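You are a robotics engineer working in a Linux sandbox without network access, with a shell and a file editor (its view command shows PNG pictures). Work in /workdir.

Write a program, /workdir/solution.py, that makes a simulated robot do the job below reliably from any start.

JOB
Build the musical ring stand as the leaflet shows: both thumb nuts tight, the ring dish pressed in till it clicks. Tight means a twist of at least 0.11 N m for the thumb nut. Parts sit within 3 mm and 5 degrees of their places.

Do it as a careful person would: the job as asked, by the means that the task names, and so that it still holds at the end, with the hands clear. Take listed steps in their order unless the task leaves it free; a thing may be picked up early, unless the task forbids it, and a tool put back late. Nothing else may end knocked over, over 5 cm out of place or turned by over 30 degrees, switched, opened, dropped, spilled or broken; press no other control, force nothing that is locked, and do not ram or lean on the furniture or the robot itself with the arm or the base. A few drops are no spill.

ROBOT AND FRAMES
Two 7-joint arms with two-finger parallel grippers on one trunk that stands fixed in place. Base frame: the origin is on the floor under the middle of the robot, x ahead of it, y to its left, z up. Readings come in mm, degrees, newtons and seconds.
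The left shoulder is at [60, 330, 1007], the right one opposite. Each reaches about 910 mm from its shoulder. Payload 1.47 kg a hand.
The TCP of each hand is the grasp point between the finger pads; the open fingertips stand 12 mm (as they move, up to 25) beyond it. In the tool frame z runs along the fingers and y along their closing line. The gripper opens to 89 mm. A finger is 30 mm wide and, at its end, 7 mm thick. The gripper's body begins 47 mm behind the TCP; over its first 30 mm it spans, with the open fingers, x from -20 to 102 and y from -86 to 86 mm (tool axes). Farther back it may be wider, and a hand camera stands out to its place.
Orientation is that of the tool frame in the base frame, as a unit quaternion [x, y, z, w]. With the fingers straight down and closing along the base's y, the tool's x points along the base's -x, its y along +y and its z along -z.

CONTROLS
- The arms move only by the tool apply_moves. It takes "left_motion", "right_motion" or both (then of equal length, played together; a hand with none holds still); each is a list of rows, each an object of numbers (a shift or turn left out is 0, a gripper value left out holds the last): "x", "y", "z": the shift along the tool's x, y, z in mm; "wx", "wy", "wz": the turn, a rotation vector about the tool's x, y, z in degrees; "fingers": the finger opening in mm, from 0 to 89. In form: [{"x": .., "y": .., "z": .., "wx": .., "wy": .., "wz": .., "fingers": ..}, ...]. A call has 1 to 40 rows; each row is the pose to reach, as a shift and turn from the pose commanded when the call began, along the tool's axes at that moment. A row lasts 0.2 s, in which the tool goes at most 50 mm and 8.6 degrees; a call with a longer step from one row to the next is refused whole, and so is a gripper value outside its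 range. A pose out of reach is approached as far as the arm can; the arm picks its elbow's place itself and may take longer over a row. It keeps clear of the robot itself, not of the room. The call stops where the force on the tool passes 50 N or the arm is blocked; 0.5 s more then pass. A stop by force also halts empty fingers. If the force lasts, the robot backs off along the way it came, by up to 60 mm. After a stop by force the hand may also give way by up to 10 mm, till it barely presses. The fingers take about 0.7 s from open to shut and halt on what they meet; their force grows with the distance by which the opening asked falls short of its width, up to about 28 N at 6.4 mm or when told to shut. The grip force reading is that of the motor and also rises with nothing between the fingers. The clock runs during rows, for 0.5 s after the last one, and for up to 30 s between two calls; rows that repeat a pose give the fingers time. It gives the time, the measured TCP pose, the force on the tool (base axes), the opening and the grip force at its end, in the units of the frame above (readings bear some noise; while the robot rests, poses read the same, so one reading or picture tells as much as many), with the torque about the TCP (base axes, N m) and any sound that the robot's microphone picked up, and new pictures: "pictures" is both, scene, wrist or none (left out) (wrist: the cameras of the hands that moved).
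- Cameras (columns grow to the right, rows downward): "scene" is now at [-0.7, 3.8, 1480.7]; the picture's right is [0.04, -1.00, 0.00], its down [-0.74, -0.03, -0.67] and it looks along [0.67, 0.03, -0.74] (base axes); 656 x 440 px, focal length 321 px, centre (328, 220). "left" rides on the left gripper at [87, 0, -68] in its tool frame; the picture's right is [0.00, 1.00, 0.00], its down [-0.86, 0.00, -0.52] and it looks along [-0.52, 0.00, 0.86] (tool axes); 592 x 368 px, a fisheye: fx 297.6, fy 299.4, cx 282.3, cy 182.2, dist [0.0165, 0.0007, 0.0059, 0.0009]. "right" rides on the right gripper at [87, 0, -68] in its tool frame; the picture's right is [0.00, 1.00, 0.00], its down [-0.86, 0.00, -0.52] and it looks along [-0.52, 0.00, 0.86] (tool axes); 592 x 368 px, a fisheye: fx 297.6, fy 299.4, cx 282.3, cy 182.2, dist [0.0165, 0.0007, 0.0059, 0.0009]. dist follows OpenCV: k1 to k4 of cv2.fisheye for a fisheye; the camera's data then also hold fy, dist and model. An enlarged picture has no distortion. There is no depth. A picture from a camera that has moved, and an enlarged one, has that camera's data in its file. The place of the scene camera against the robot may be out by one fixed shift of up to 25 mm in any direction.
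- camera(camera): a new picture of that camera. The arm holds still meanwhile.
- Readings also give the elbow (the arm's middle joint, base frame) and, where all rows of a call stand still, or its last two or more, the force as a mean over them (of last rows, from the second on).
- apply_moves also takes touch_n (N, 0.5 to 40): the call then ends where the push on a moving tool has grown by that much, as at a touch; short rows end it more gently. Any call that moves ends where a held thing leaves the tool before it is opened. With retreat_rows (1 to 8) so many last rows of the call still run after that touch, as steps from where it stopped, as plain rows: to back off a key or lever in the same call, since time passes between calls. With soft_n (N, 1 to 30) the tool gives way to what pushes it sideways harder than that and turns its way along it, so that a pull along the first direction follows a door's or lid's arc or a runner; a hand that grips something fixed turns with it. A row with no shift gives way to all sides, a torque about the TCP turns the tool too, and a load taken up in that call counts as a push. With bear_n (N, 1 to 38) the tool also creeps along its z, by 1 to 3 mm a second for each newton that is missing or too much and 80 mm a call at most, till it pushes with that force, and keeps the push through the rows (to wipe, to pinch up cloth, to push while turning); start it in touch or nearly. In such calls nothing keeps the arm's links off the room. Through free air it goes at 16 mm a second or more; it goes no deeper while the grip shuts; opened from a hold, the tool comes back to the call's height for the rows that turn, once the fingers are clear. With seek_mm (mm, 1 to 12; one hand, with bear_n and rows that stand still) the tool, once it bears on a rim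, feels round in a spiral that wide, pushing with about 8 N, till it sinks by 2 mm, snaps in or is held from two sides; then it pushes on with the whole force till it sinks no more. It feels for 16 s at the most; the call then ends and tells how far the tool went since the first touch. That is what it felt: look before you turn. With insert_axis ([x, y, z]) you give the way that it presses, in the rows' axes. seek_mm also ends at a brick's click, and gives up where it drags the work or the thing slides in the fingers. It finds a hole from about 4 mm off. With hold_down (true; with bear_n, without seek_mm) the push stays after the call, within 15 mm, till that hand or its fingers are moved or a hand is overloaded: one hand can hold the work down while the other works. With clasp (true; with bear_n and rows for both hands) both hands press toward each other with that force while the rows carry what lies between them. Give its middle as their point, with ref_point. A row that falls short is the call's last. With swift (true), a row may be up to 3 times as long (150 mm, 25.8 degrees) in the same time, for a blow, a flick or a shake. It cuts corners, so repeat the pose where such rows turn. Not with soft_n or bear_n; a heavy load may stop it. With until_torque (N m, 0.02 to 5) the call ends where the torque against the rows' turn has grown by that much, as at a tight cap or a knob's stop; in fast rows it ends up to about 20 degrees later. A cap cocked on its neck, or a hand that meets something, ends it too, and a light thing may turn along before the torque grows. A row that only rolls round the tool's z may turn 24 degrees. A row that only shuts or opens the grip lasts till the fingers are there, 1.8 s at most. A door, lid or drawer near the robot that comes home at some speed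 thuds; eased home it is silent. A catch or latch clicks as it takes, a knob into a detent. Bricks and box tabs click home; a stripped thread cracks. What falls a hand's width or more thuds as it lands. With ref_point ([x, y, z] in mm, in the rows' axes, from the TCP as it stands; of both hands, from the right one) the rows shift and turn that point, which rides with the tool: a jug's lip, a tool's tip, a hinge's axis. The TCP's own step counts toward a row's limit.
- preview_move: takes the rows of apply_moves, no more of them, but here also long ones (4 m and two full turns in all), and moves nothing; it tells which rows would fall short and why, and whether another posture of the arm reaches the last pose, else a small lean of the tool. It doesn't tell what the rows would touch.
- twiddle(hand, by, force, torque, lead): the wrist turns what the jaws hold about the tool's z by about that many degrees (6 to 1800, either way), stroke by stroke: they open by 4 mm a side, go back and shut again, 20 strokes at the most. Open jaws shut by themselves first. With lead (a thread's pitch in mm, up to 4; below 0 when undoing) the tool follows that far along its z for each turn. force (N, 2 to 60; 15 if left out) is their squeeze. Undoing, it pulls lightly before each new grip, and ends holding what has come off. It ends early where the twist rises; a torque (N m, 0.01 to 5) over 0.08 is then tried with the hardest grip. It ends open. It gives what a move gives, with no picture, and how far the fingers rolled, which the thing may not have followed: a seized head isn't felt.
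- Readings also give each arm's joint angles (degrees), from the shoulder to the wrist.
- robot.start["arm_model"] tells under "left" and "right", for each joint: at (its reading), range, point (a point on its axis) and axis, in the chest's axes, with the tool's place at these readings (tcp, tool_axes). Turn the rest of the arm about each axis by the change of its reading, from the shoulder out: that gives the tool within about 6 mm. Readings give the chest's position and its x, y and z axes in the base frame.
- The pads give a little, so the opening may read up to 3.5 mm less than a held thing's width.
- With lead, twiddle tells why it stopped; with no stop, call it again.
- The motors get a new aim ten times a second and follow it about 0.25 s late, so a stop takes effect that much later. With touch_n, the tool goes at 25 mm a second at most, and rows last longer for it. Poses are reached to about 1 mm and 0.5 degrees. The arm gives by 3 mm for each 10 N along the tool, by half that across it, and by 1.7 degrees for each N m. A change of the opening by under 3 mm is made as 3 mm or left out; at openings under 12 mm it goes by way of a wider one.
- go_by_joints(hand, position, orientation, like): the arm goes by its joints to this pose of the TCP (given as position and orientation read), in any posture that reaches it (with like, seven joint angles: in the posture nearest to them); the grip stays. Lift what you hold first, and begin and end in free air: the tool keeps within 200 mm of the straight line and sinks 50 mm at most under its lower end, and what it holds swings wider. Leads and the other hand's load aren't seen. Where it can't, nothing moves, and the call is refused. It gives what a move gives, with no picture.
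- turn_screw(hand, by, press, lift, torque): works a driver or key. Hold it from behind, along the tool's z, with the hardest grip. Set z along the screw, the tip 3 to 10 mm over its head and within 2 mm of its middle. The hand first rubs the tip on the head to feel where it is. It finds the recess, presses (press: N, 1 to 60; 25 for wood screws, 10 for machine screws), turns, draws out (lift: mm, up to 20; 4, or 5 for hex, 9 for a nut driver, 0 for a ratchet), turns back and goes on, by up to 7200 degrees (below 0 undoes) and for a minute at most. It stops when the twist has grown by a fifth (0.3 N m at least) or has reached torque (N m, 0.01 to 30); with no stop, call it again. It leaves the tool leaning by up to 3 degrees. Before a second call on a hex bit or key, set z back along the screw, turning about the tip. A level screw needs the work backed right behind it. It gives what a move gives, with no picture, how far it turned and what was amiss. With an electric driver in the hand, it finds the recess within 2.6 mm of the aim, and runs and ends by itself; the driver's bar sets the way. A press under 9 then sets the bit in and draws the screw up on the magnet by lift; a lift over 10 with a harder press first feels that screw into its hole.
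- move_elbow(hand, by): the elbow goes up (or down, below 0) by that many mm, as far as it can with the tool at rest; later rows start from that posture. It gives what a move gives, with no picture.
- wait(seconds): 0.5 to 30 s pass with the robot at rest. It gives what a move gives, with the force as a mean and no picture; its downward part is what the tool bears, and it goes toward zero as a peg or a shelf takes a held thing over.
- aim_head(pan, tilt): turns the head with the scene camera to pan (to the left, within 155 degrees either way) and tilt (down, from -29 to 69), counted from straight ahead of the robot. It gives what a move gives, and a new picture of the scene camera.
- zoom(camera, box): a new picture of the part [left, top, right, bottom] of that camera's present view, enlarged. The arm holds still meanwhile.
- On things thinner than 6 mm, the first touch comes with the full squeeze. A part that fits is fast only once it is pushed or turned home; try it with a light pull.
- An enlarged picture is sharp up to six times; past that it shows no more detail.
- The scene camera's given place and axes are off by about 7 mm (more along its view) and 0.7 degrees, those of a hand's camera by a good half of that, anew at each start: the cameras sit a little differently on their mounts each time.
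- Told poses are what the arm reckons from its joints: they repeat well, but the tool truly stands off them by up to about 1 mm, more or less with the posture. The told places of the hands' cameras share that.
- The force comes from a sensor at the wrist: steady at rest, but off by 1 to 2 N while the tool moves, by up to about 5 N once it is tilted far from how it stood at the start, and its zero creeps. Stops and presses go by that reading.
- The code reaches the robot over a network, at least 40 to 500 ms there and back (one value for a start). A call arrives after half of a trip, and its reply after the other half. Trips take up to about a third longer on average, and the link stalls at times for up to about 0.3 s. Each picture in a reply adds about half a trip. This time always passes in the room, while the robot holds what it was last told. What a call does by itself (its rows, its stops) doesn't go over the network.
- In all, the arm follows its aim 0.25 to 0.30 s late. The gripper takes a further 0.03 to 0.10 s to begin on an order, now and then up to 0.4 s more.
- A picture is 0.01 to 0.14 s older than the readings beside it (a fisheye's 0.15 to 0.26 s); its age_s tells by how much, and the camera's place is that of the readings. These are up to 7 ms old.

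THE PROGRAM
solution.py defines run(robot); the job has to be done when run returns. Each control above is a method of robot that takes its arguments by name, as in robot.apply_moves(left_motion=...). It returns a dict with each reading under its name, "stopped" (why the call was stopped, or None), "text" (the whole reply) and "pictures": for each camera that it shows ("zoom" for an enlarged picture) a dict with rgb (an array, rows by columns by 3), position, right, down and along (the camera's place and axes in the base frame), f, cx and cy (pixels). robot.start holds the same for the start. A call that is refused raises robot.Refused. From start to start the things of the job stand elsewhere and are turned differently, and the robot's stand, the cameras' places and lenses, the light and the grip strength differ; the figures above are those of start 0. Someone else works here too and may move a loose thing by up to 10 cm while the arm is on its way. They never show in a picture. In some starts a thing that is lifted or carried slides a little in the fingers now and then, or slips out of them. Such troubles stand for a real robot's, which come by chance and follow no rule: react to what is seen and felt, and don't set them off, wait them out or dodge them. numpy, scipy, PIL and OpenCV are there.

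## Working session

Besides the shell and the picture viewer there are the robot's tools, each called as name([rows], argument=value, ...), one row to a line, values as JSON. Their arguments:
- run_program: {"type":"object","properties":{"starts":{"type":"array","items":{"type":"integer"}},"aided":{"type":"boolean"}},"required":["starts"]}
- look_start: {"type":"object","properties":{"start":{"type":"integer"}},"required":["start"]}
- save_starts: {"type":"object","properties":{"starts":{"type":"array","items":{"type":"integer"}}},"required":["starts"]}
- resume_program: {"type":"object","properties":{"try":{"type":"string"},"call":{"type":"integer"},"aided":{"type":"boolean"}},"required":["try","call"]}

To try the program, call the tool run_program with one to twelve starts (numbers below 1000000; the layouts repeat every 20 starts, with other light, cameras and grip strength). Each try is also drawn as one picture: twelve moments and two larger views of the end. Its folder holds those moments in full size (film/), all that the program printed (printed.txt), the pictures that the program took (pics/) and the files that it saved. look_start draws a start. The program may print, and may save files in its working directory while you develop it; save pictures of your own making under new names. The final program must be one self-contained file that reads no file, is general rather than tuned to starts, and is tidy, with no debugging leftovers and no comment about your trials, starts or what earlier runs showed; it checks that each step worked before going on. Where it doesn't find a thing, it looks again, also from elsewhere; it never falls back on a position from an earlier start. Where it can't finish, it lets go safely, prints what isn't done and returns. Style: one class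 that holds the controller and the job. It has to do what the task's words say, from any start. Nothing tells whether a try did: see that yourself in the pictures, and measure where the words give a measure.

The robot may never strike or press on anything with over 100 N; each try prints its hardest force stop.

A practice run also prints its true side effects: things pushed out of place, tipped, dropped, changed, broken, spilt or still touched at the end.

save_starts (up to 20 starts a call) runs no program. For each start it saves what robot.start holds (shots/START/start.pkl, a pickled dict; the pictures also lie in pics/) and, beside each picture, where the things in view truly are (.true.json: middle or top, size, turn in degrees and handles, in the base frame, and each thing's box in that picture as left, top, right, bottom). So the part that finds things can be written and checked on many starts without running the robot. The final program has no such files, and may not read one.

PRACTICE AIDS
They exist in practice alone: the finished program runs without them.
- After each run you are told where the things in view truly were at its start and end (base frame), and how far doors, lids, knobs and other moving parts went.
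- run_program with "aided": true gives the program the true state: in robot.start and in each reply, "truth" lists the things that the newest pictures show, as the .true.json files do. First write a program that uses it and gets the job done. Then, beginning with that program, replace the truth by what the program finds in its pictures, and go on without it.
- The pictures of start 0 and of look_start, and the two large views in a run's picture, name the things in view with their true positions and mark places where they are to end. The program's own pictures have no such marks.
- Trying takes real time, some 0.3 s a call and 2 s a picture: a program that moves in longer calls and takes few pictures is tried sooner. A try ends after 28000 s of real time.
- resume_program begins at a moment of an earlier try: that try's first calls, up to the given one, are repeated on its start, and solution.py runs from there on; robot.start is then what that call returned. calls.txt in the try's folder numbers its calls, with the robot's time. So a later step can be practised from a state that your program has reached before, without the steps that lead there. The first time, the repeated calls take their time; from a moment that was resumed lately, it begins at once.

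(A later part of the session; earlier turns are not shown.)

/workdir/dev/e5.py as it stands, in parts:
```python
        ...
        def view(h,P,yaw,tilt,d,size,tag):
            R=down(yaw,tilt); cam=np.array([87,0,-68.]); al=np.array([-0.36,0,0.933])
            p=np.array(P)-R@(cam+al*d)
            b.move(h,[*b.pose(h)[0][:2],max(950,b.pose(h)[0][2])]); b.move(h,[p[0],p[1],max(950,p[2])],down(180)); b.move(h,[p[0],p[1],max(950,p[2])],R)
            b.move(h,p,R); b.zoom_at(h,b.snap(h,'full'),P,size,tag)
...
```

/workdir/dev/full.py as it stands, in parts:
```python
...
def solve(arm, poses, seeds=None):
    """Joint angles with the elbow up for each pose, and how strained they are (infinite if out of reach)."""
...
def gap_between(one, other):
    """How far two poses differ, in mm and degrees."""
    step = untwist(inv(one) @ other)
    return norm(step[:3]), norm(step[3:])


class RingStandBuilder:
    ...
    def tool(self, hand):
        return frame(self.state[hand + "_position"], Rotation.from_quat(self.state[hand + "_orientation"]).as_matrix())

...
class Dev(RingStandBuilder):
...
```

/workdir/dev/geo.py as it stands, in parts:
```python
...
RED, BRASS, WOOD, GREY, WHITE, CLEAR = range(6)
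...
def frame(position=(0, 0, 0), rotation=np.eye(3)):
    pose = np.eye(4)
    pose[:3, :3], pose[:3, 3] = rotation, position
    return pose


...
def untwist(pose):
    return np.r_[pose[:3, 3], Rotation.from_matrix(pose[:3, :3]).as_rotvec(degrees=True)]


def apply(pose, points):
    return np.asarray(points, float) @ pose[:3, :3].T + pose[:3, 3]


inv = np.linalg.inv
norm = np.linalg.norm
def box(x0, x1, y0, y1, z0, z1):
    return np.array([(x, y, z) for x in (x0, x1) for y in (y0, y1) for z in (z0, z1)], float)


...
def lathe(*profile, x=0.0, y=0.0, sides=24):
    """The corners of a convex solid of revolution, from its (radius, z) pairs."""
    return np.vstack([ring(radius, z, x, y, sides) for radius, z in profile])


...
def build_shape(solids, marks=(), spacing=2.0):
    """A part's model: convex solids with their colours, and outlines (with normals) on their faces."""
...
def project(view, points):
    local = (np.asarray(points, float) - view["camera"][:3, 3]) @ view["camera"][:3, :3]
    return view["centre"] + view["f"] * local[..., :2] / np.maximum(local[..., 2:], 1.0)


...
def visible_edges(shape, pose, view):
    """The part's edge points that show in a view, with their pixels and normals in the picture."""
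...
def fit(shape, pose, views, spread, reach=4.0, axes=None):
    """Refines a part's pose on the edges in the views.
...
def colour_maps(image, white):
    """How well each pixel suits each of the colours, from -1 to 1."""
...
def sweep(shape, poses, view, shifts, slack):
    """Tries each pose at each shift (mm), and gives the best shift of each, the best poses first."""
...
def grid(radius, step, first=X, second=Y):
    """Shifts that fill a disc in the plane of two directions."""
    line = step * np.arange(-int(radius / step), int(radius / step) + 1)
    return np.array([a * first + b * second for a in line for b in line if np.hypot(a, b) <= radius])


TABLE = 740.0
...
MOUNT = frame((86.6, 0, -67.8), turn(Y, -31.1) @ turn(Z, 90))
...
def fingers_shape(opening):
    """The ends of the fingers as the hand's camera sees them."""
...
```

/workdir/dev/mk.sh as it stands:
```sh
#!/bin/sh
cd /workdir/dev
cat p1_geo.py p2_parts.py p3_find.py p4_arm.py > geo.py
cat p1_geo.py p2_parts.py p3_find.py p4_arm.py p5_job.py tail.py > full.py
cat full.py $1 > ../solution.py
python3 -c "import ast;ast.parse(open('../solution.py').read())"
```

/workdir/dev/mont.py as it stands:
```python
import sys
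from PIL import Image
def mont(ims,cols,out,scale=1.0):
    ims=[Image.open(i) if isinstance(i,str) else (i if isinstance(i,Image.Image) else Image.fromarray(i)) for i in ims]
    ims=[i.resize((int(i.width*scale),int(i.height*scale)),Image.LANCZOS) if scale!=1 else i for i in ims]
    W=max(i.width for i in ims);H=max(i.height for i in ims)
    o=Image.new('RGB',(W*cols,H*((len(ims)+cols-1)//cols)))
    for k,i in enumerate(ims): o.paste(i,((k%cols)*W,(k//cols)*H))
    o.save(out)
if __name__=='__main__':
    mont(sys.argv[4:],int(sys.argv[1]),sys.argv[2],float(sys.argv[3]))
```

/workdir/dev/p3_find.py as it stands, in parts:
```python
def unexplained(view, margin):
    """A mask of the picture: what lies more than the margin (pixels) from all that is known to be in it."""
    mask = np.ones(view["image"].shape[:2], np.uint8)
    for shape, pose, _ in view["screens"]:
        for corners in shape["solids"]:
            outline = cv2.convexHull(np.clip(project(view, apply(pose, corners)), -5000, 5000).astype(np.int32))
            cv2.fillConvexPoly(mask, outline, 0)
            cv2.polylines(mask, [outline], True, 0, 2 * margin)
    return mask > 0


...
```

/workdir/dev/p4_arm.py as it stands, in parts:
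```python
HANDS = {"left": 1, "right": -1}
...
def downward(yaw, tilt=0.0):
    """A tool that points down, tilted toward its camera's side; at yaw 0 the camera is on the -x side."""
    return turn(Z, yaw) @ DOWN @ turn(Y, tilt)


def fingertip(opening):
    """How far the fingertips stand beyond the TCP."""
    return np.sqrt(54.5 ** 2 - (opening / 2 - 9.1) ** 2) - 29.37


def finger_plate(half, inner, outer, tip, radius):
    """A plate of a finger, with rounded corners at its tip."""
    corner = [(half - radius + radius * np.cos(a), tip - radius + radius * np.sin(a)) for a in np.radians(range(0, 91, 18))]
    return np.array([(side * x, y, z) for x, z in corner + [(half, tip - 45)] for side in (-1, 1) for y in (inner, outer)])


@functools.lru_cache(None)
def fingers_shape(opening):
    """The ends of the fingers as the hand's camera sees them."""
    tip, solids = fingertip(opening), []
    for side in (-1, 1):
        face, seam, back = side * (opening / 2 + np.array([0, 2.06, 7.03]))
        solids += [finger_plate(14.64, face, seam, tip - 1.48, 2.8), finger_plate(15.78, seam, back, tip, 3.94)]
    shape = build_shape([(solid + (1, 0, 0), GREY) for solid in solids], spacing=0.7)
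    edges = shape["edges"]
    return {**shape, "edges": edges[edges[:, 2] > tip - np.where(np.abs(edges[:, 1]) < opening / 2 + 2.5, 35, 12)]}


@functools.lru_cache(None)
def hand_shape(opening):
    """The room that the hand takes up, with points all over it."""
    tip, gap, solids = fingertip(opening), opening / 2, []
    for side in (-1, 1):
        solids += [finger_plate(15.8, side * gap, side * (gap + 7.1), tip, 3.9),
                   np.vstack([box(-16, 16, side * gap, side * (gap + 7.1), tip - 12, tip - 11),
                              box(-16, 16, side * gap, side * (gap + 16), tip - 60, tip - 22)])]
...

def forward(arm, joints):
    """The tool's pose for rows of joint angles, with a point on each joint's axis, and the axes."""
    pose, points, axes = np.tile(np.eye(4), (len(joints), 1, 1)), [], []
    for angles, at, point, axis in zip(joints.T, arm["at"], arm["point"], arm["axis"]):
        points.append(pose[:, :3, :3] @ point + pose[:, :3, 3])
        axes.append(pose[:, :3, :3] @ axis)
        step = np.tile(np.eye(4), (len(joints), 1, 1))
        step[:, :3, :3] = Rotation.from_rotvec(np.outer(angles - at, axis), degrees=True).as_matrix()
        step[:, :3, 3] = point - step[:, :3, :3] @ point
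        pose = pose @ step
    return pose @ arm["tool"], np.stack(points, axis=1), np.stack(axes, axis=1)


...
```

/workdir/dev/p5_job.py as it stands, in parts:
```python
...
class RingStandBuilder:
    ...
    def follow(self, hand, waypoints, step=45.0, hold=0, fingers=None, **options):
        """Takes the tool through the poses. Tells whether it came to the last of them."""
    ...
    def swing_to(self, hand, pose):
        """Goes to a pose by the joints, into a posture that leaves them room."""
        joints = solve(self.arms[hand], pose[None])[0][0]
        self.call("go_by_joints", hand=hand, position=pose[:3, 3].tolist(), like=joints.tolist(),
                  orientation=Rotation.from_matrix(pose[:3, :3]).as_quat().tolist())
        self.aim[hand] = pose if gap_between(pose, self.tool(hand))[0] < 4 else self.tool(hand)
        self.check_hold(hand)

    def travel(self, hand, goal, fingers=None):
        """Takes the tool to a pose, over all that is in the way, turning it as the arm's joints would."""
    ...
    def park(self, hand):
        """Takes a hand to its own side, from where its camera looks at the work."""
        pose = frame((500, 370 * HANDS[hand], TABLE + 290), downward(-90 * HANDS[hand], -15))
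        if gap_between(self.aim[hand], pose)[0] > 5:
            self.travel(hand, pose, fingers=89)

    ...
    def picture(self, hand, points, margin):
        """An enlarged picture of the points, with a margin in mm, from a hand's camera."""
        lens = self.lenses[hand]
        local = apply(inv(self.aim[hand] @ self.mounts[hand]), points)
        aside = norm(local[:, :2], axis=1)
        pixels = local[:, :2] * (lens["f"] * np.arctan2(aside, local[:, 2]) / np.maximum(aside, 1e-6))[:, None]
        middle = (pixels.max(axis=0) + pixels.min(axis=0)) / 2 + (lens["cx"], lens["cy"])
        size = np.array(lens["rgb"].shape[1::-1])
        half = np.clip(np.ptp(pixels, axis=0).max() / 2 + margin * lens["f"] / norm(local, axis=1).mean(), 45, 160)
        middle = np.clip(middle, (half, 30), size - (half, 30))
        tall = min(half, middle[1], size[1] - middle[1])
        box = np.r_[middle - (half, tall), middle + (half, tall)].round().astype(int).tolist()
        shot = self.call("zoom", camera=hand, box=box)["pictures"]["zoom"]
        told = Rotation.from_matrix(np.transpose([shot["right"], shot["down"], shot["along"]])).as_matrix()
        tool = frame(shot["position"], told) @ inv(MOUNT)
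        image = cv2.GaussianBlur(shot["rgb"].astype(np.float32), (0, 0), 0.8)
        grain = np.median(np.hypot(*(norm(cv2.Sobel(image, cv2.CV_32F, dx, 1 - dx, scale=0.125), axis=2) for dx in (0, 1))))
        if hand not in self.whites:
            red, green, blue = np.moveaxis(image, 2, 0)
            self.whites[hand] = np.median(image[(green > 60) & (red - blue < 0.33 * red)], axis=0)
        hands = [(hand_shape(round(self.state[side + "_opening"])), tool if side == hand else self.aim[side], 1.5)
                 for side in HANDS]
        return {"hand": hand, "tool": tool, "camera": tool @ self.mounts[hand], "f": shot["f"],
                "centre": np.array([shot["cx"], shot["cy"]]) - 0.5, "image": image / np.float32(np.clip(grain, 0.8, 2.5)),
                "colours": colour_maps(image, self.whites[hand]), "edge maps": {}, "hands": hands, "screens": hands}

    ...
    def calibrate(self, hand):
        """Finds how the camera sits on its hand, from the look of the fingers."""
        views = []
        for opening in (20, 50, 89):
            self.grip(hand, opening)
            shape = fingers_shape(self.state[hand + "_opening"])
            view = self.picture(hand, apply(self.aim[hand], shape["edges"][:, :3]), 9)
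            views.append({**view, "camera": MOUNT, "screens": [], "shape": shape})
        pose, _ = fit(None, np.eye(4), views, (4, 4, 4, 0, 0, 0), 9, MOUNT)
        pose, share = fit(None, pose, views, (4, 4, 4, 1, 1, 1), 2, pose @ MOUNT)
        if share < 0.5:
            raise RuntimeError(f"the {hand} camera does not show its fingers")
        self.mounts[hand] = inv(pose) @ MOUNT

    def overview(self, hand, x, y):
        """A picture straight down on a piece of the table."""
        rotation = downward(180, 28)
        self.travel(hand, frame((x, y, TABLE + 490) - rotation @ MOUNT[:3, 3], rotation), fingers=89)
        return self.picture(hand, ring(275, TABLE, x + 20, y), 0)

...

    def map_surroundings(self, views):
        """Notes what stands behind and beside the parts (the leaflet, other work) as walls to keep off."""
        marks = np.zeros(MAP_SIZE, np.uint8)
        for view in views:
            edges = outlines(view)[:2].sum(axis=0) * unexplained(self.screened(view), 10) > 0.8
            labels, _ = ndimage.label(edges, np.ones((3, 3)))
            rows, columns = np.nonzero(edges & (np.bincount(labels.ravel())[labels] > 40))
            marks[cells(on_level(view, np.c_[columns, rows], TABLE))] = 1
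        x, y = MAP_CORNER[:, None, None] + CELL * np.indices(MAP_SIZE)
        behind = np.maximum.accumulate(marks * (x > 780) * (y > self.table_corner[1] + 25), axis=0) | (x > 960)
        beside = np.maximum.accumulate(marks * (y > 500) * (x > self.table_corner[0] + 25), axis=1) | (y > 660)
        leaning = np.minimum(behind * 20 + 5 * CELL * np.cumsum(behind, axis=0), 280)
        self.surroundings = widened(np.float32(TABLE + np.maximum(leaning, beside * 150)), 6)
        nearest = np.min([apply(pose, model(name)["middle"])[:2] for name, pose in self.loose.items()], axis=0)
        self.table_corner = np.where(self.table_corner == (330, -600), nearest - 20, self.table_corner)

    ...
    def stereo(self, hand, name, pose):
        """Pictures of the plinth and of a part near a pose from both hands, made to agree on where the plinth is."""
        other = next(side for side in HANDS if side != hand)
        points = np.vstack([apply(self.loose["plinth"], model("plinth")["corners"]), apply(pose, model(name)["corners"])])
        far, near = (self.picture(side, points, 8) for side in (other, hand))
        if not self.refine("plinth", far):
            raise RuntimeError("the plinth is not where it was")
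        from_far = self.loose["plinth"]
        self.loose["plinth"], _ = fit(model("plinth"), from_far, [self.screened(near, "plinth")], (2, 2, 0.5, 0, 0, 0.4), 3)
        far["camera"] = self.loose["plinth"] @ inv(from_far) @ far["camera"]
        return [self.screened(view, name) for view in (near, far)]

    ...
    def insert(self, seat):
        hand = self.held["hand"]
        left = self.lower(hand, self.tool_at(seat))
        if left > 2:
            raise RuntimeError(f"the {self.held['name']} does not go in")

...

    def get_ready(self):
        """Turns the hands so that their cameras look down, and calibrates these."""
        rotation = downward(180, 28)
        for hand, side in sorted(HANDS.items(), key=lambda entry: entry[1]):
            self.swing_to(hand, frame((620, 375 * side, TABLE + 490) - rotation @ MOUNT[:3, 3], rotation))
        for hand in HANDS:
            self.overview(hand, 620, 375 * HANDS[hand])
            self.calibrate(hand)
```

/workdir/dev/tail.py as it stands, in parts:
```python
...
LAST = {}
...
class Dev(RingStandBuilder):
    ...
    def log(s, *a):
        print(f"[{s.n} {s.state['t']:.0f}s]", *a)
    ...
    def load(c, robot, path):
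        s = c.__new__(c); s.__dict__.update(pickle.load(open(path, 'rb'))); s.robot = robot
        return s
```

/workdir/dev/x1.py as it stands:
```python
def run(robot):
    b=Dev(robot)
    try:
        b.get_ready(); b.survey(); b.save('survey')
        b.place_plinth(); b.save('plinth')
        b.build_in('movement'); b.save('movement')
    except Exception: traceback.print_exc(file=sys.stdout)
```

View /tmp/m.png

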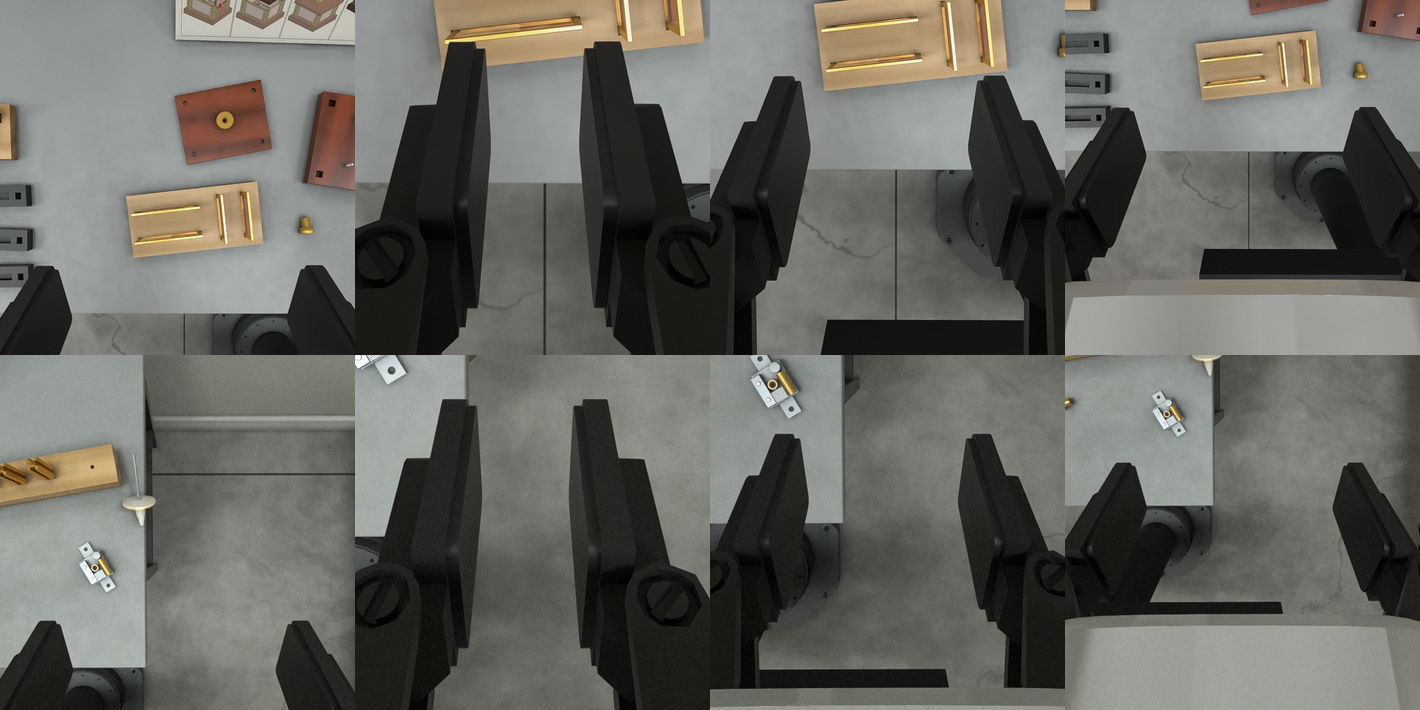

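```bash
cd /workdir/dev && cat ../runs/008_start0/pics/017_zoom.json; echo; cat devv.py | head -60; cat > /tmp/c1.py <<'E'
import sys,json; sys.path.insert(0,'/workdir/dev')
from geo import *
from PIL import Image
np.set_printoptions(precision=2,suppress=True)
for ids in ((7,10,12),(17,19,22)):
  for scale in (None,1.0):
    views=[]
    for i,op in zip(ids,(20,50,88.8)):
        j=json.load(open(f'/workdir/runs/008_start0/pics/{i:03d}_zoom.json')); rgb=np.array(Image.open(f'/workdir/runs/008_start0/pics/{i:03d}_zoom.png').convert('RGB'))
        image = cv2.GaussianBlur(rgb.astype(np.float32), (0, 0), 0.8)
        grain = np.median(np.hypot(*(norm(cv2.Sobel(image, cv2.CV_32F, dx, 1 - dx, scale=0.125), axis=2) for dx in (0, 1))))
        views.append(dict(camera=MOUNT,f=j['f'],centre=np.array([j['cx'],j['cy']])-0.5,image=image/np.float32(scale or np.clip(grain,0.8,2.5)),screens=[],shape=fingers_shape(op),rgb=rgb))
    pose, s0 = fit(None, np.eye(4), views, (4, 4, 4, 0, 0, 0), 9, MOUNT)
    pose, share = fit(None, pose, views, (4, 4, 4, 1, 1, 1), 2, pose @ MOUNT)
    print(ids,grain,s0,share,untwist(inv(MOUNT)@inv(pose)@MOUNT))
ims=[]
for v in views:
    im=np.ascontiguousarray((v['rgb'][:,:,::-1]/255.)**0.5*255).astype(np.uint8)
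    for u,w in visible_edges(v['shape'],pose,v)[1]: cv2.circle(im,(int(u*16),int(w*16)),12,(0,255,255),-1,cv2.LINE_AA,4)
    ims.append(im)
cv2.imwrite('/tmp/m.png',np.hstack(ims))
E
python3 /tmp/c1.py
```

```text
{"position": [619.4, -375.0, 1230.9], "right": [-0.0006, -1.0, -0.0034], "down": [-0.9987, 0.0005, 0.0511], "along": [-0.0511, 0.0034, -0.9987], "f": 947.1, "cx": 294.9, "cy": -37.4, "age_s": 0.218}
from geo import *
import pickle,json,glob
from mont import mont
np.set_printoptions(precision=2,suppress=True,linewidth=160)
def mkview(l,corr=np.eye(4)):
    p=l['pic']; h=l['hand']
    cam=frame(p['position'],Rotation.from_matrix(np.array([p['right'],p['down'],p['along']]).T).as_matrix())
    tool=frame(l['st'][h+'_position'],Rotation.from_quat(l['st'][h+'_orientation']).as_matrix())
    rgb=p['rgb'].astype(np.float32)
    w=l['st'][h+'_opening']; tip=25.3-54.5+np.sqrt(54.5**2-(w/2-9.5)**2)
    fing=build_shape([(box(-15,15,s*w/2,s*(w/2+7),tip-45,tip),0) for s in (1,-1)]+[(box(-15,15,s*w/2,s*(w/2+15),tip-60,tip-11),0) for s in (1,-1)],spacing=50)
    return dict(told=cam,camera=cam@corr,f=p['f'],centre=np.array([p['cx'],p['cy']])-0.5,image=cv2.GaussianBlur(rgb,(0,0),0.8),rgb=p['rgb'],screens=[(fing,tool,4.0)],tool=tool,hand=h,w=w)
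def overlay(view,items,scale=2,crop=None):
    im=cv2.resize(view['rgb'],None,fx=scale,fy=scale,interpolation=cv2.INTER_CUBIC); allp=[]
    for shape,pose in items:
        _,px,_=visible_edges(shape,pose,view); allp.append(px)
        for u,v in (px+0.5)*scale-0.5: cv2.circle(im,(int(u*16),int(v*16)),12,(0,255,255),-1,cv2.LINE_AA,4)
    if crop:
        px=np.vstack(allp); a=np.maximum(0,(px.min(0)-crop)*scale).astype(int); b=((px.max(0)+crop)*scale).astype(int)
        im=im[a[1]:b[1],a[0]:b[0]]
    return im
def truth(s):
    seen={}
    for c in ('scene','left','right'):
        for t in json.load(open(f'/workdir/shots/{s%20}/pics/000_{c}.true.json'))['things']: seen[(t['name'],tuple(t['centre']))]=t
    return list(seen.values())
def tr(s,name): return [t for t in truth(s) if t['name']==name]
def dimfit(make,dims,pose,views,spread,rounds=5,reach=2.5,fixed=(),pernoise=0.4,cal=None):
    """fit dims + pose + per-view shifts (+ per hand calibration)"""
    from scipy.spatial import cKDTree
    keys=[k for k in dims if k not in fixed]; d0=np.array([dims[k] for k in keys],float); nd=len(keys)
    hands=sorted({v['hand'] for v in views}) if cal is not None else []
    x=np.zeros(nd+6+3*len(views)+6*len(hands)); spread=np.array(spread,float); cache={}
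    def unpack(x):
        key=tuple(x[:nd])
        if key not in cache: cache[key]=make({**dims,**dict(zip(keys,d0+x[:nd]))})
        vs=[]
        for i,v in enumerate(views):
            c=v['camera']
            if hands: j=nd+6+3*len(views)+6*hands.index(v['hand']); c=v['told']@twist(x[j:j+6]*[4,4,4,.4,.4,.4])
            vs.append({**v,'camera':frame(x[nd+6+3*i:nd+9+3*i]*pernoise)@c})
        return cache[key],pose@twist(x[nd:nd+6]*spread),vs
    for r in range(rounds):
        sh,P,vs=unpack(x); obs=[]
        for v in vs:
            pts,px,n=visible_edges(sh,P,v); span=max(2,reach*(0.55**r)*v['f']/norm(P[:3,3]-v['camera'][:3,3]))
            g,s=match_edges(v,px,n,span); ok=s>4
            obs.append((pts[ok],px[ok]+g[ok,None]*n[ok],n[ok],span))
        memo={}
        def res(x):
            sh2,P2,vs=unpack(x); out=[]
            for i,(v,(pts,px,n,span)) in enumerate(zip(vs,obs)):
                k=(id(sh2),i)
                if k not in memo:
                    if sh2 is sh: memo[k]=pts
                    else:
                        e0=sh['edges'][cKDTree(sh['edges'][:,:3]).query(pts)[1]]; e=sh2['edges']
                        f=lambda e:np.c_[e[:,:3],3*np.abs(e[:,3:6]),3*(e[:,6:9]+e[:,9:12])]
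                        e=e[cKDTree(f(e)).query(f(e0))[1]]
                        memo[k]=e[:,:3]+e[:,3:6]*((pts-e[:,:3])*e[:,3:6]).sum(1)[:,None]
(7, 10, 12) 0.9775275 0.7805662805662805 0.8095238095238095 [-0.17  1.06  0.84  0.34 -0.19  0.19]
(7, 10, 12) 0.9775275 0.7760617760617761 0.8082368082368082 [-0.18  1.08  0.84  0.35 -0.19  0.19]
(17, 19, 22) 2.0025446 0.12676962676962678 0.16344916344916344 [ 3.31  5.33 -1.04 -0.12 -0.72  0.17]
(17, 19, 22) 2.0025446 0.17503217503217502 0.21235521235521235 [ 3.83  5.32 -0.98 -0.14 -0.93  0.32]
```

View /tmp/m.png

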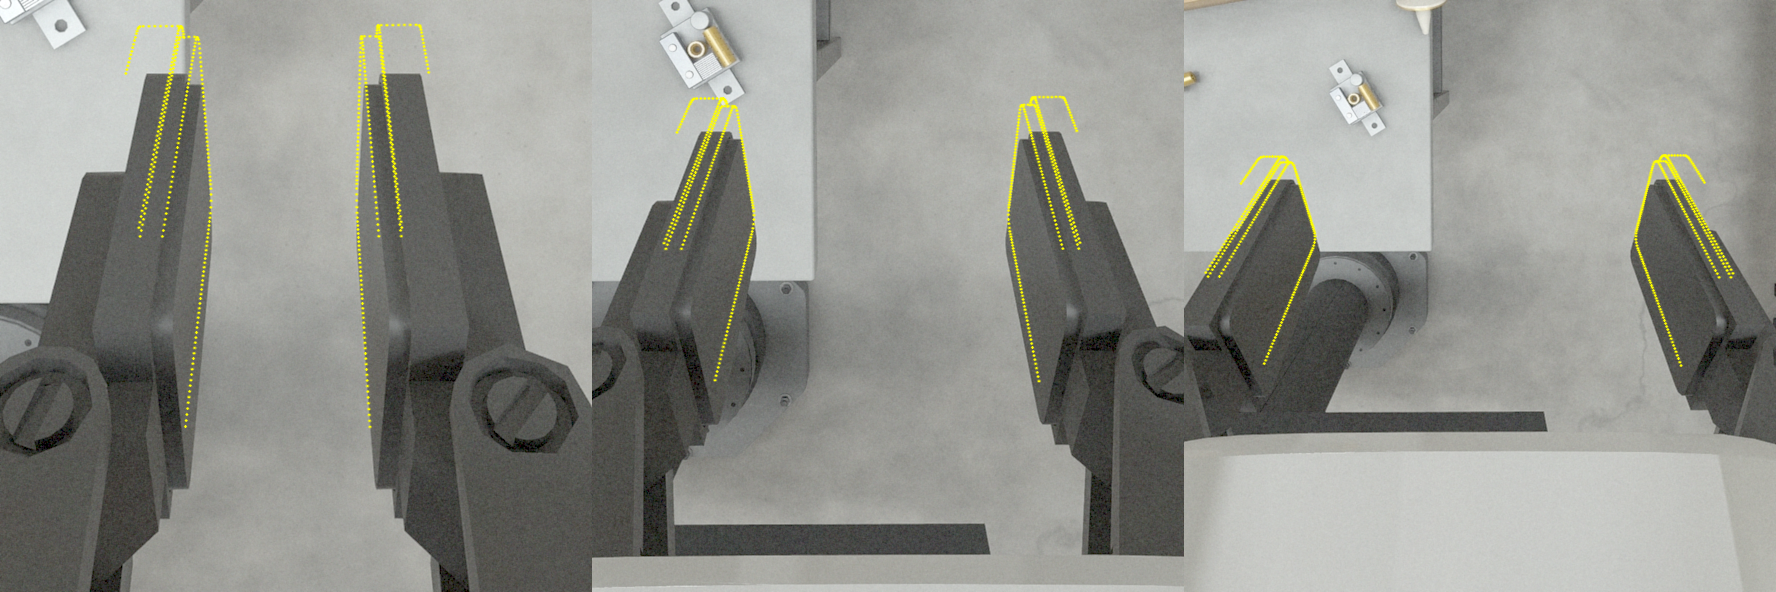

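```bash
cd /workdir/dev && python3 - <<'E'
import re
s=open('p5_job.py').read()
s=s.replace("""        pose, _ = fit(None, np.eye(4), views, (4, 4, 4, 0, 0, 0), 9, MOUNT)
        pose, share = fit(None, pose, views, (4, 4, 4, 1, 1, 1), 2, pose @ MOUNT)
""","""        _, pose = sweep(views[0]["shape"], [np.eye(4)], views[0], grid(12, 0.5, *MOUNT[:3, :2].T), 0.6)[0]
        pose, _ = fit(None, pose, views, (2, 2, 4, 0, 0, 0), 3, MOUNT)
        pose, share = fit(None, pose, views, (4, 4, 4, 1, 1, 1), 2, pose @ MOUNT)
""")
s=s.replace("""            view = self.picture(hand, apply(self.aim[hand], shape["edges"][:, :3]), 9)""","""            view = self.picture(hand, apply(self.aim[hand], shape["edges"][:, :3]), 11)""")
open('p5_job.py','w').write(s)
s=open('/tmp/c1.py').read()
s=s.replace("    pose, s0 = fit(None, np.eye(4), views, (4, 4, 4, 0, 0, 0), 9, MOUNT)","""    views[0].update({'edge maps':{},'colours':colour_maps(views[0]['image'],np.ones(3))})
    sc, pose = sweep(views[0]["shape"], [np.eye(4)], views[0], grid(12, 0.5, *MOUNT[:3, :2].T), 0.6)[0]; print(sc,pose[:3,3])
    pose, s0 = fit(None, pose, views, (2, 2, 4, 0, 0, 0), 3, MOUNT)""")
open('/tmp/c1.py','w').write(s)
E
python3 /tmp/c1.py; sh mk.sh x1.py
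```

```text
1.1937277 [0.  0.5 0. ]
(7, 10, 12) 0.9775275 0.7824967824967825 0.814028314028314 [-0.17  1.07  0.84  0.35 -0.19  0.19]
1.1527325 [0.  0.5 0. ]
(7, 10, 12) 0.9775275 0.7741312741312741 0.8056628056628057 [-0.18  1.08  0.84  0.35 -0.19  0.19]
0.9574655 [-0.43 -1.5  -0.26]
(17, 19, 22) 2.0025446 0.49935649935649934 0.5032133676092545 [ 0.5  -2.79 -3.9  -1.03  0.43 -0.04]
1.1275525 [-1.28 -1.5  -0.77]
(17, 19, 22) 2.0025446 0.6190476190476191 0.6336760925449871 [ 0.73 -2.91 -3.84 -1.09  0.33 -0.03]
```

```bash
cd /workdir/dev && python3 - <<'E'
s=open('p5_job.py').read()
s=s.replace("for opening in (20, 50, 89):","for opening in (89, 50, 20):")
s=s.replace("""sweep(views[0]["shape"], [np.eye(4)], views[0], grid""","""sweep(shape, [np.eye(4)], views[-1], grid""")
s=s.replace("""        if share < 0.5:
            raise RuntimeError(f"the {hand} camera""","""        if share < 0.35:
            raise RuntimeError(f"the {hand} camera""")
s=s[:s.index("    def get_ready(self):")]+'''    def get_ready(self):
        """Turns the hands so that their fingers show against the table, and calibrates the cameras."""
        for hand in ("right", "left"):
            self.swing_to(hand, camera_over(600, 220 * HANDS[hand], 420, 50))
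        for hand in HANDS:
            self.follow(hand, [], hold=2)
            self.calibrate(hand)
'''
s=s.replace("""        rotation = downward(180, 28)
        self.travel(hand, frame((x, y, TABLE + 490) - rotation @ MOUNT[:3, 3], rotation), fingers=89)
""","""        self.travel(hand, camera_over(x, y, 490, 28), fingers=89)
""")
s=s.replace("""        views = []
        for hand, side in HANDS.items():
            views += [self.overview(hand, 620 + offset[0], y * side + offset[1]) for y in (125, 375)]
            self.park(hand)
""","""        views = []
        for hand, side in HANDS.items():
            self.park(other_hand(hand))
            views += [self.overview(hand, 620 + offset[0], y * side + offset[1]) for y in (125, 375)]
""")
s=s.replace("next(side for side in HANDS if side != hand)","other_hand(hand)")
open('p5_job.py','w').write(s)
s=open('p4_arm.py').read()
s=s.replace('''def fingertip(opening):''','''def other_hand(hand):
    return "left" if hand == "right" else "right"


def camera_over(x, y, height, tilt):
    """The pose of a tilted tool that has its camera at a height over a point of the table."""
    rotation = downward(180, tilt)
    return frame((x, y, TABLE + height) - rotation @ MOUNT[:3, 3], rotation)


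def fingertip(opening):''')
open('p4_arm.py','w').write(s)
s=open('tail.py').read()
s=s.replace("    def map_surroundings","""    def calibrate(s, hand):
        try: super().calibrate(hand)
        finally: s.log('cal', hand, f"{LAST['fit'][3]:.2f}", untwist(inv(MOUNT) @ s.mounts[hand]))
    def map_surroundings""")
open('tail.py','w').write(s)
E
sh mk.sh x1.py
```

```text
(no output)
```

run_program(starts=[0,1])

```text
start 0: the program ran to its end; ended at 55 s after 29 calls; force stops 0; side effects: none; picture: runs/009_start0/film.png
truly, at the start (base frame, mm): wooden plinth middle [706.0, 92.0, 757.0], turned 171.0 degrees; music movement middle [592.0, -237.0, 749.0], turned -149.0 degrees; pillar middle [720.0, -35.0, 803.0], turned -80.0 degrees; pillar middle [728.0, -80.0, 803.0], turned -80.0 degrees; pillar middle [736.0, -126.0, 803.0], turned -80.0 degrees; pillar middle [744.0, -171.0, 803.0], turned -80.0 degrees; long pane middle [552.0, 390.0, 774.0], turned -84.0 degrees; long pane middle [595.0, 395.0, 774.0], turned -84.0 degrees; short pane middle [583.0, 306.0, 774.0], turned 6.0 degrees; short pane middle [588.0, 266.0, 774.0], turned 6.0 degrees; wooden cover middle [742.0, 300.0, 751.0], turned -79.0 degrees; thumb nut middle [568.0, 158.0, 750.0], turned 3.0 degrees; thumb nut middle [612.0, -40.0, 750.0], turned -69.0 degrees; ring dish middle [716.0, -313.0, 773.0], turned -139.0 degrees; pane holder middle [579.0, 348.0, 749.0], turned -84.0 degrees
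truly, at the end (base frame, mm): wooden plinth middle [706.0, 92.0, 757.0], turned 171.0 degrees; music movement middle [592.0, -237.0, 749.0], turned -149.0 degrees; pillar middle [720.0, -35.0, 803.0], turned -80.0 degrees; pillar middle [728.0, -80.0, 803.0], turned -80.0 degrees; pillar middle [736.0, -126.0, 803.0], turned -80.0 degrees; pillar middle [744.0, -171.0, 803.0], turned -80.0 degrees; long pane middle [552.0, 390.0, 774.0], turned -84.0 degrees; long pane middle [595.0, 395.0, 774.0], turned -84.0 degrees; short pane middle [583.0, 306.0, 774.0], turned 6.0 degrees; short pane middle [588.0, 266.0, 774.0], turned 6.0 degrees; wooden cover middle [742.0, 300.0, 751.0], turned -79.0 degrees; thumb nut middle [568.0, 158.0, 750.0], turned 3.0 degrees; thumb nut middle [612.0, -40.0, 750.0], turned -69.0 degrees; ring dish middle [716.0, -313.0, 773.0], turned -139.0 degrees; pane holder middle [579.0, 348.0, 749.0], turned -84.0 degrees
[9 13s] cal left 0.85 [-0.18  0.62  1.58  0.08 -0.17  0.21]
[16 19s] cal right 0.68 [ 0.93 -1.41 -5.05 -0.28  0.25 -0.01]
Traceback (most recent call last):
  File "solution.py", line 1272, in run
    b.get_ready(); b.survey(); b.save('survey')
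                   ~~~~~~~~^^
  File "solution.py", line 854, in survey
    raise RuntimeError("not found: " + ", ".join(missing))
RuntimeError: not found: plinth, cover, pane holder, pillar holder, movement, nut 1, nut 2, dish

start 1: the program ran to its end; ended at 50 s after 29 calls; force stops 0; side effects: none; picture: runs/009_start1/film.png
truly, at the start (base frame, mm): wooden plinth middle [524.0, 102.0, 757.0], turned 166.0 degrees; music movement middle [488.0, -180.0, 749.0], turned -155.0 degrees; pillar middle [645.0, -36.0, 803.0], turned -93.0 degrees; pillar middle [643.0, -82.0, 803.0], turned -93.0 degrees; pillar middle [640.0, -128.0, 803.0], turned -93.0 degrees; pillar middle [638.0, -174.0, 803.0], turned -93.0 degrees; long pane middle [454.0, 373.0, 774.0], turned -87.0 degrees; long pane middle [498.0, 375.0, 774.0], turned -87.0 degrees; short pane middle [480.0, 287.0, 774.0], turned 3.0 degrees; short pane middle [482.0, 247.0, 774.0], turned 3.0 degrees; wooden cover middle [704.0, 373.0, 751.0], turned -21.0 degrees; thumb nut middle [493.0, -12.0, 750.0], turned 32.0 degrees; thumb nut middle [538.0, -99.0, 750.0], turned -77.0 degrees; ring dish middle [717.0, 58.0, 773.0], turned -74.0 degrees; pane holder middle [478.0, 329.0, 749.0], turned -87.0 degrees
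truly, at the end (base frame, mm): wooden plinth middle [524.0, 102.0, 757.0], turned 166.0 degrees; music movement middle [488.0, -180.0, 749.0], turned -155.0 degrees; pillar middle [645.0, -36.0, 803.0], turned -93.0 degrees; pillar middle [643.0, -82.0, 803.0], turned -93.0 degrees; pillar middle [640.0, -128.0, 803.0], turned -93.0 degrees; pillar middle [638.0, -174.0, 803.0], turned -93.0 degrees; long pane middle [454.0, 373.0, 774.0], turned -87.0 degrees; long pane middle [498.0, 375.0, 774.0], turned -87.0 degrees; short pane middle [480.0, 287.0, 774.0], turned 3.0 degrees; short pane middle [482.0, 247.0, 774.0], turned 3.0 degrees; wooden cover middle [704.0, 373.0, 751.0], turned -21.0 degrees; thumb nut middle [493.0, -12.0, 750.0], turned 32.0 degrees; thumb nut middle [538.0, -99.0, 750.0], turned -77.0 degrees; ring dish middle [717.0, 58.0, 773.0], turned -74.0 degrees; pane holder middle [478.0, 329.0, 749.0], turned -87.0 degrees; pillar holder middle [639.0, -146.0, 757.0], turned -93.0 degrees
[9 11s] cal left 0.72 [ 1.72  0.03 -1.67  0.58  0.37  0.17]
[16 17s] cal right 0.76 [-0.79  3.19  6.11  0.14  0.06  0.14]
Traceback (most recent call last):
  File "solution.py", line 1272, in run
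    b.get_ready(); b.survey(); b.save('survey')
                   ~~~~~~~~^^
  File "solution.py", line 854, in survey
    raise RuntimeError("not found: " + ", ".join(missing))
RuntimeError: not found: plinth, cover, pane holder, pillar holder, movement, nut 1, nut 2, dish
```

```bash
cd /workdir/dev && python3 - <<'E'
s=open('p4_arm.py').read()
a=s.index("@functools.lru_cache(None)\ndef hand_shape"); b=s.index("def forward(")
s=s[:a]+'''@functools.lru_cache(None)
def hand_shape(opening, whole=True):
    """The room that the hand (or only what its camera sees of it) takes up, with points all over it."""
    tip, gap, solids = fingertip(opening), opening / 2, []
    for side in (-1, 1):
        solids += [finger_plate(15.8, side * gap, side * (gap + 7.1), tip, 3.9),
                   np.vstack([box(-16, 16, side * gap, side * (gap + 7.1), tip - 12, tip - 11),
                              box(-16, 16, side * gap, side * (gap + 16), tip - 60, tip - 22)])]
    fingers = build_shape([(solid, GREY) for solid in solids], spacing=4)
    solids = [box(-20, 20, -gap - 42, gap + 42, -90, tip - 59), box(-40, 40, -62, 62, -160, -77),
              box(20, 102, -20, 20, -100, -47), box(-62, -40, -25, 25, -160, -100), lathe((50, -295), (50, -160), sides=12)]
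    body = build_shape([(solid, GREY) for solid in solids[:None if whole else 1]], spacing=7)
    both = {key: fingers[key] + body[key] for key in ("hulls", "solids")}
    return {**both, "corners": np.vstack(both["solids"]),
            "fine": np.vstack([fingers[key][:, :3] for key in ("edges", "faces", "corners")]),
            "coarse": np.vstack([body[key][:, :3] for key in ("edges", "faces", "corners")])}


'''+s[b:]
open('p4_arm.py','w').write(s)
s=open('p5_job.py').read()
s=s.replace("""        hands = [(hand_shape(round(self.state[side + "_opening"])), tool if side == hand else self.aim[side], 1.5)
                 for side in HANDS]""","""        hands = [(hand_shape(round(self.state[side + "_opening"]), side != hand), tool if side == hand else self.aim[side], 1.5)
                 for side in HANDS]""")
open('p5_job.py','w').write(s)
s=open('p3_find.py').read()
s=s.replace("""        for corners in shape["solids"]:
            outline = cv2.convexHull(np.clip(project(view, apply(pose, corners)), -5000, 5000).astype(np.int32))
""","""        for corners in shape["solids"]:
            if apply(inv(view["camera"]) @ pose, corners)[:, 2].min() < 5:
                continue
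            outline = cv2.convexHull(np.clip(project(view, apply(pose, corners)), -5000, 5000).astype(np.int32))
""")
open('p3_find.py','w').write(s)
E
sh mk.sh x1.py
```

```text
(no output)
```

run_program(starts=[1])

```text
start 1: the program ran to its end; ended at 121 s after 47 calls; force stops 0; side effects: mb plinth is still touched; picture: runs/010_start1/film.png
truly, at the start (base frame, mm): wooden plinth middle [524.0, 102.0, 757.0], turned 166.0 degrees; music movement middle [488.0, -180.0, 749.0], turned -155.0 degrees; pillar middle [645.0, -36.0, 803.0], turned -93.0 degrees; pillar middle [643.0, -82.0, 803.0], turned -93.0 degrees; pillar middle [640.0, -128.0, 803.0], turned -93.0 degrees; pillar middle [638.0, -174.0, 803.0], turned -93.0 degrees; long pane middle [454.0, 373.0, 774.0], turned -87.0 degrees; long pane middle [498.0, 375.0, 774.0], turned -87.0 degrees; short pane middle [480.0, 287.0, 774.0], turned 3.0 degrees; short pane middle [482.0, 247.0, 774.0], turned 3.0 degrees; wooden cover middle [704.0, 373.0, 751.0], turned -21.0 degrees; thumb nut middle [493.0, -12.0, 750.0], turned 32.0 degrees; thumb nut middle [538.0, -99.0, 750.0], turned -77.0 degrees; ring dish middle [717.0, 58.0, 773.0], turned -74.0 degrees; pane holder middle [478.0, 329.0, 749.0], turned -87.0 degrees
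truly, at the end (base frame, mm): wooden plinth middle [473.0, 75.0, 979.0], turned -110.0 degrees; music movement middle [488.0, -180.0, 749.0], turned -155.0 degrees; pillar middle [645.0, -36.0, 803.0], turned -93.0 degrees; pillar middle [643.0, -82.0, 803.0], turned -93.0 degrees; pillar middle [640.0, -128.0, 803.0], turned -93.0 degrees; pillar middle [638.0, -174.0, 803.0], turned -93.0 degrees; long pane middle [454.0, 373.0, 774.0], turned -87.0 degrees; long pane middle [498.0, 375.0, 774.0], turned -87.0 degrees; short pane middle [480.0, 287.0, 774.0], turned 3.0 degrees; short pane middle [482.0, 247.0, 774.0], turned 3.0 degrees; wooden cover middle [704.0, 373.0, 751.0], turned -21.0 degrees; thumb nut middle [493.0, -12.0, 750.0], turned 32.0 degrees; thumb nut middle [538.0, -99.0, 750.0], turned -77.0 degrees; ring dish middle [717.0, 58.0, 773.0], turned -74.0 degrees; pane holder middle [478.0, 329.0, 749.0], turned -87.0 degrees; pillar holder middle [639.0, -146.0, 757.0], turned -93.0 degrees
[9 11s] cal left 0.70 [ 1.71  0.02 -1.67  0.58  0.38  0.16]
[16 16s] cal right 0.77 [-0.79  3.17  6.11  0.14  0.06  0.14]
[29 50s] survey [ 364. -316.] {'plinth': [525.0, 101.0], 'cover': [705.0, 373.0], 'pane holder': [479.0, 329.0], 'pillar holder': [640.0, -146.0], 'movement': [488.0, -180.0], 'nut 1': [542.0, -112.0], 'nut 2': [504.0, -5.0], 'dish': [679.0, 89.0]}
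[29 50s] === saved survey
[29 50s] route plinth left pick [525. 101. 779.  76.   0.] place [472.  78. 779.  91.   0.] w 79 True 0.3s
[34 92s]   swing left [-24.9, 88.9, 125.7, 94.6, -84.8, 125.7, -175.5]
[37 99s]   look plinth True 0.84 [1.16 0.19]
[41 105s]   grip 78.5 28.0 [-1.0, 0.1, 0.1]
[46 120s]   swing left [-120.0, -1.3, 149.6, 110.5, 4.7, 67.9, -172.4]
Traceback (most recent call last):
  File "solution.py", line 1274, in run
    b.place_plinth(); b.save('plinth')
    ~~~~~~~~~~~~~~^^
  File "solution.py", line 1119, in place_plinth
    self.set_down(self.bring("plinth", goals[best][None], rise=60))
    ~~~~~~~~~~~~~^^^^^^^^^^^^^^^^^^^^^^^^^^^^^^^^^^^^^^^^^^^^^^^^^^
  File "solution.py", line 1071, in set_down
    self.travel(hand, raised(goal, 14))
    ~~~~~~~~~~~^^^^^^^^^^^^^^^^^^^^^^^^
  File "solution.py", line 762, in travel
    self.swing_to(hand, raised(goal, max(0, TABLE + 200 - goal[2, 3])))
    ~~~~~~~~~~~~~^^^^^^^^^^^^^^^^^^^^^^^^^^^^^^^^^^^^^^^^^^^^^^^^^^^^^^
  File "solution.py", line 1253, in swing_to
    super().swing_to(hand, pose)
    ~~~~~~~~~~~~~~~~^^^^^^^^^^^^
  File "solution.py", line 737, in swing_to
    self.call("go_by_joints", hand=hand, position=pose[:3, 3].tolist(), like=joints.tolist(),
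    ~~~~~~~~~^^^^^^^^^^^^^^^^^^^^^^^^^^^^^^^^^^^^^^^^^^^^^^^^^^^^^^^^^^^^^^^^^^^^^^^^^^^^^^^^
  File "solution.py", line 1197, in call
    r = super().call(control, **kw); s.n += 1
  File "solution.py", line 695, in call
    reply = getattr(self.robot, control)(**arguments)
Refused: it found no way there; nothing moved
```

View /workdir/runs/010_start1/film.png

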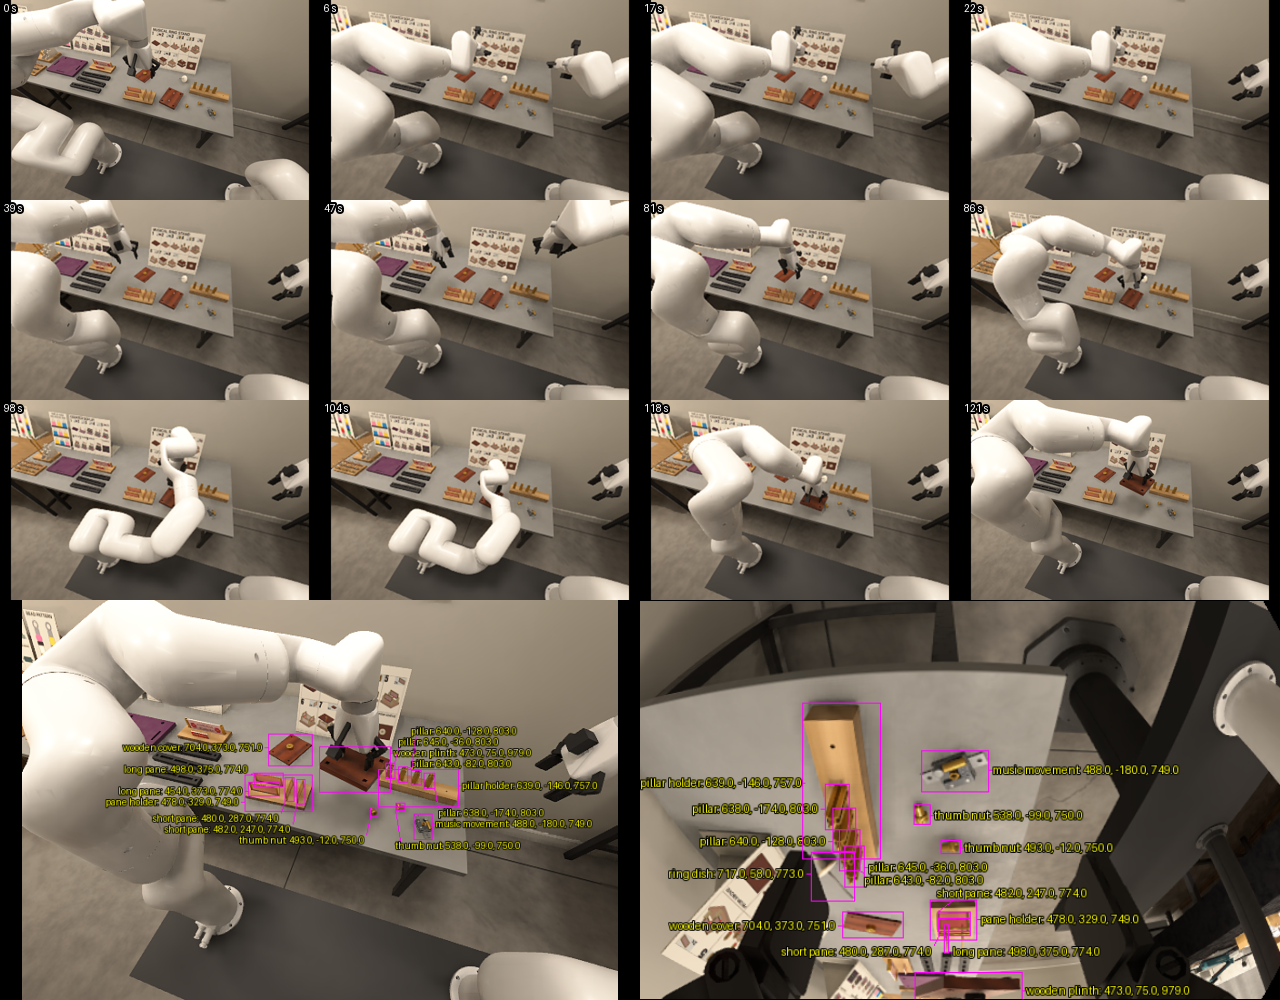

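```bash
cd /workdir/dev && cat > /tmp/c2.py <<'E'
import sys; sys.path.insert(0,'/workdir/dev')
from full import *
b=Dev.load(None,'/workdir/runs/010_start1/s0029_survey.pkl')
for h in HANDS:
    arm=b.arms[h]; print(h,b.state[h+'_joint angles'],solve(arm,b.tool(h)[None]), gap_between(forward(arm,np.array([b.state[h+'_joint angles']]))[0][0],b.tool(h)))
    print(arm['at'],arm['range'].T)
    for p in (camera_over(600,220*HANDS[h],420,50),frame((500, 370 * HANDS[h], TABLE + 290), downward(-90 * HANDS[h], -15)),frame((525,101,880),downward(76+180)),frame((525,101,880),downward(76))): print(solve(arm,p[None]))
E
python3 /tmp/c2.py
```

```text
left [-29.5, -5.2, 16.0, 112.5, 16.6, 76.8, 71.9] (array([[-12.7 ,  -5.05,  -0.06, 112.61,  15.17,  76.33, -73.15]]), array([0.])) (np.float64(0.25305712923990253), np.float64(0.11048186821666263))
[84.73, -44.13, -47.68, 123.38, -30.97, 89.8, -133.38] [[-175. -116. -175.   -3. -175.  -95. -175.]
 [ 175.  118.  175.  181.  175.  178.  175.]]
(array([[  8.  , -10.94,   0.64, 135.46, -48.47,   8.71, -53.79]]), array([0.06]))
(array([[-12.64,  -5.06,  -0.06, 112.62,  15.06,  76.28, -73.23]]), array([0.]))
(array([[  26.03,   14.67,    0.2 ,  113.45,   -0.06,   51.89, -102.26]]), array([0.]))
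(array([[ 26.03,  14.67,   0.2 , 113.45,  -0.06,  51.89,  77.74]]), array([0.]))
right [9.8, -13.8, -14.0, 114.9, -1.3, 50.5, -4.2] (array([[ -6.03, -13.45,  -0.01, 115.02,   3.82,  50.5 ,  -7.74]]), array([0.])) (np.float64(0.5690876149907147), np.float64(0.1427467335847043))
[-47.18, -15.58, 13.48, 113.43, 3.62, 81.76, 145.27] [[-175. -116. -175.   -3. -175.  -95. -175.]
 [ 175.  118.  175.  181.  175.  178.  175.]]
(array([[  8.44, -10.95,   0.18, 135.46, -48.75,   8.76,  54.  ]]), array([0.06]))
(array([[-12.68,  -5.09,  -0.02, 112.65,  15.06,  76.28,  73.22]]), array([0.]))
(array([[ 42.83,  36.62,  -0.  ,  79.98,  -0.01,  63.39, -33.17]]), array([0.]))
(array([[ 42.83,  36.62,  -0.  ,  79.98,  -0.01,  63.39, 146.83]]), array([0.28]))
```

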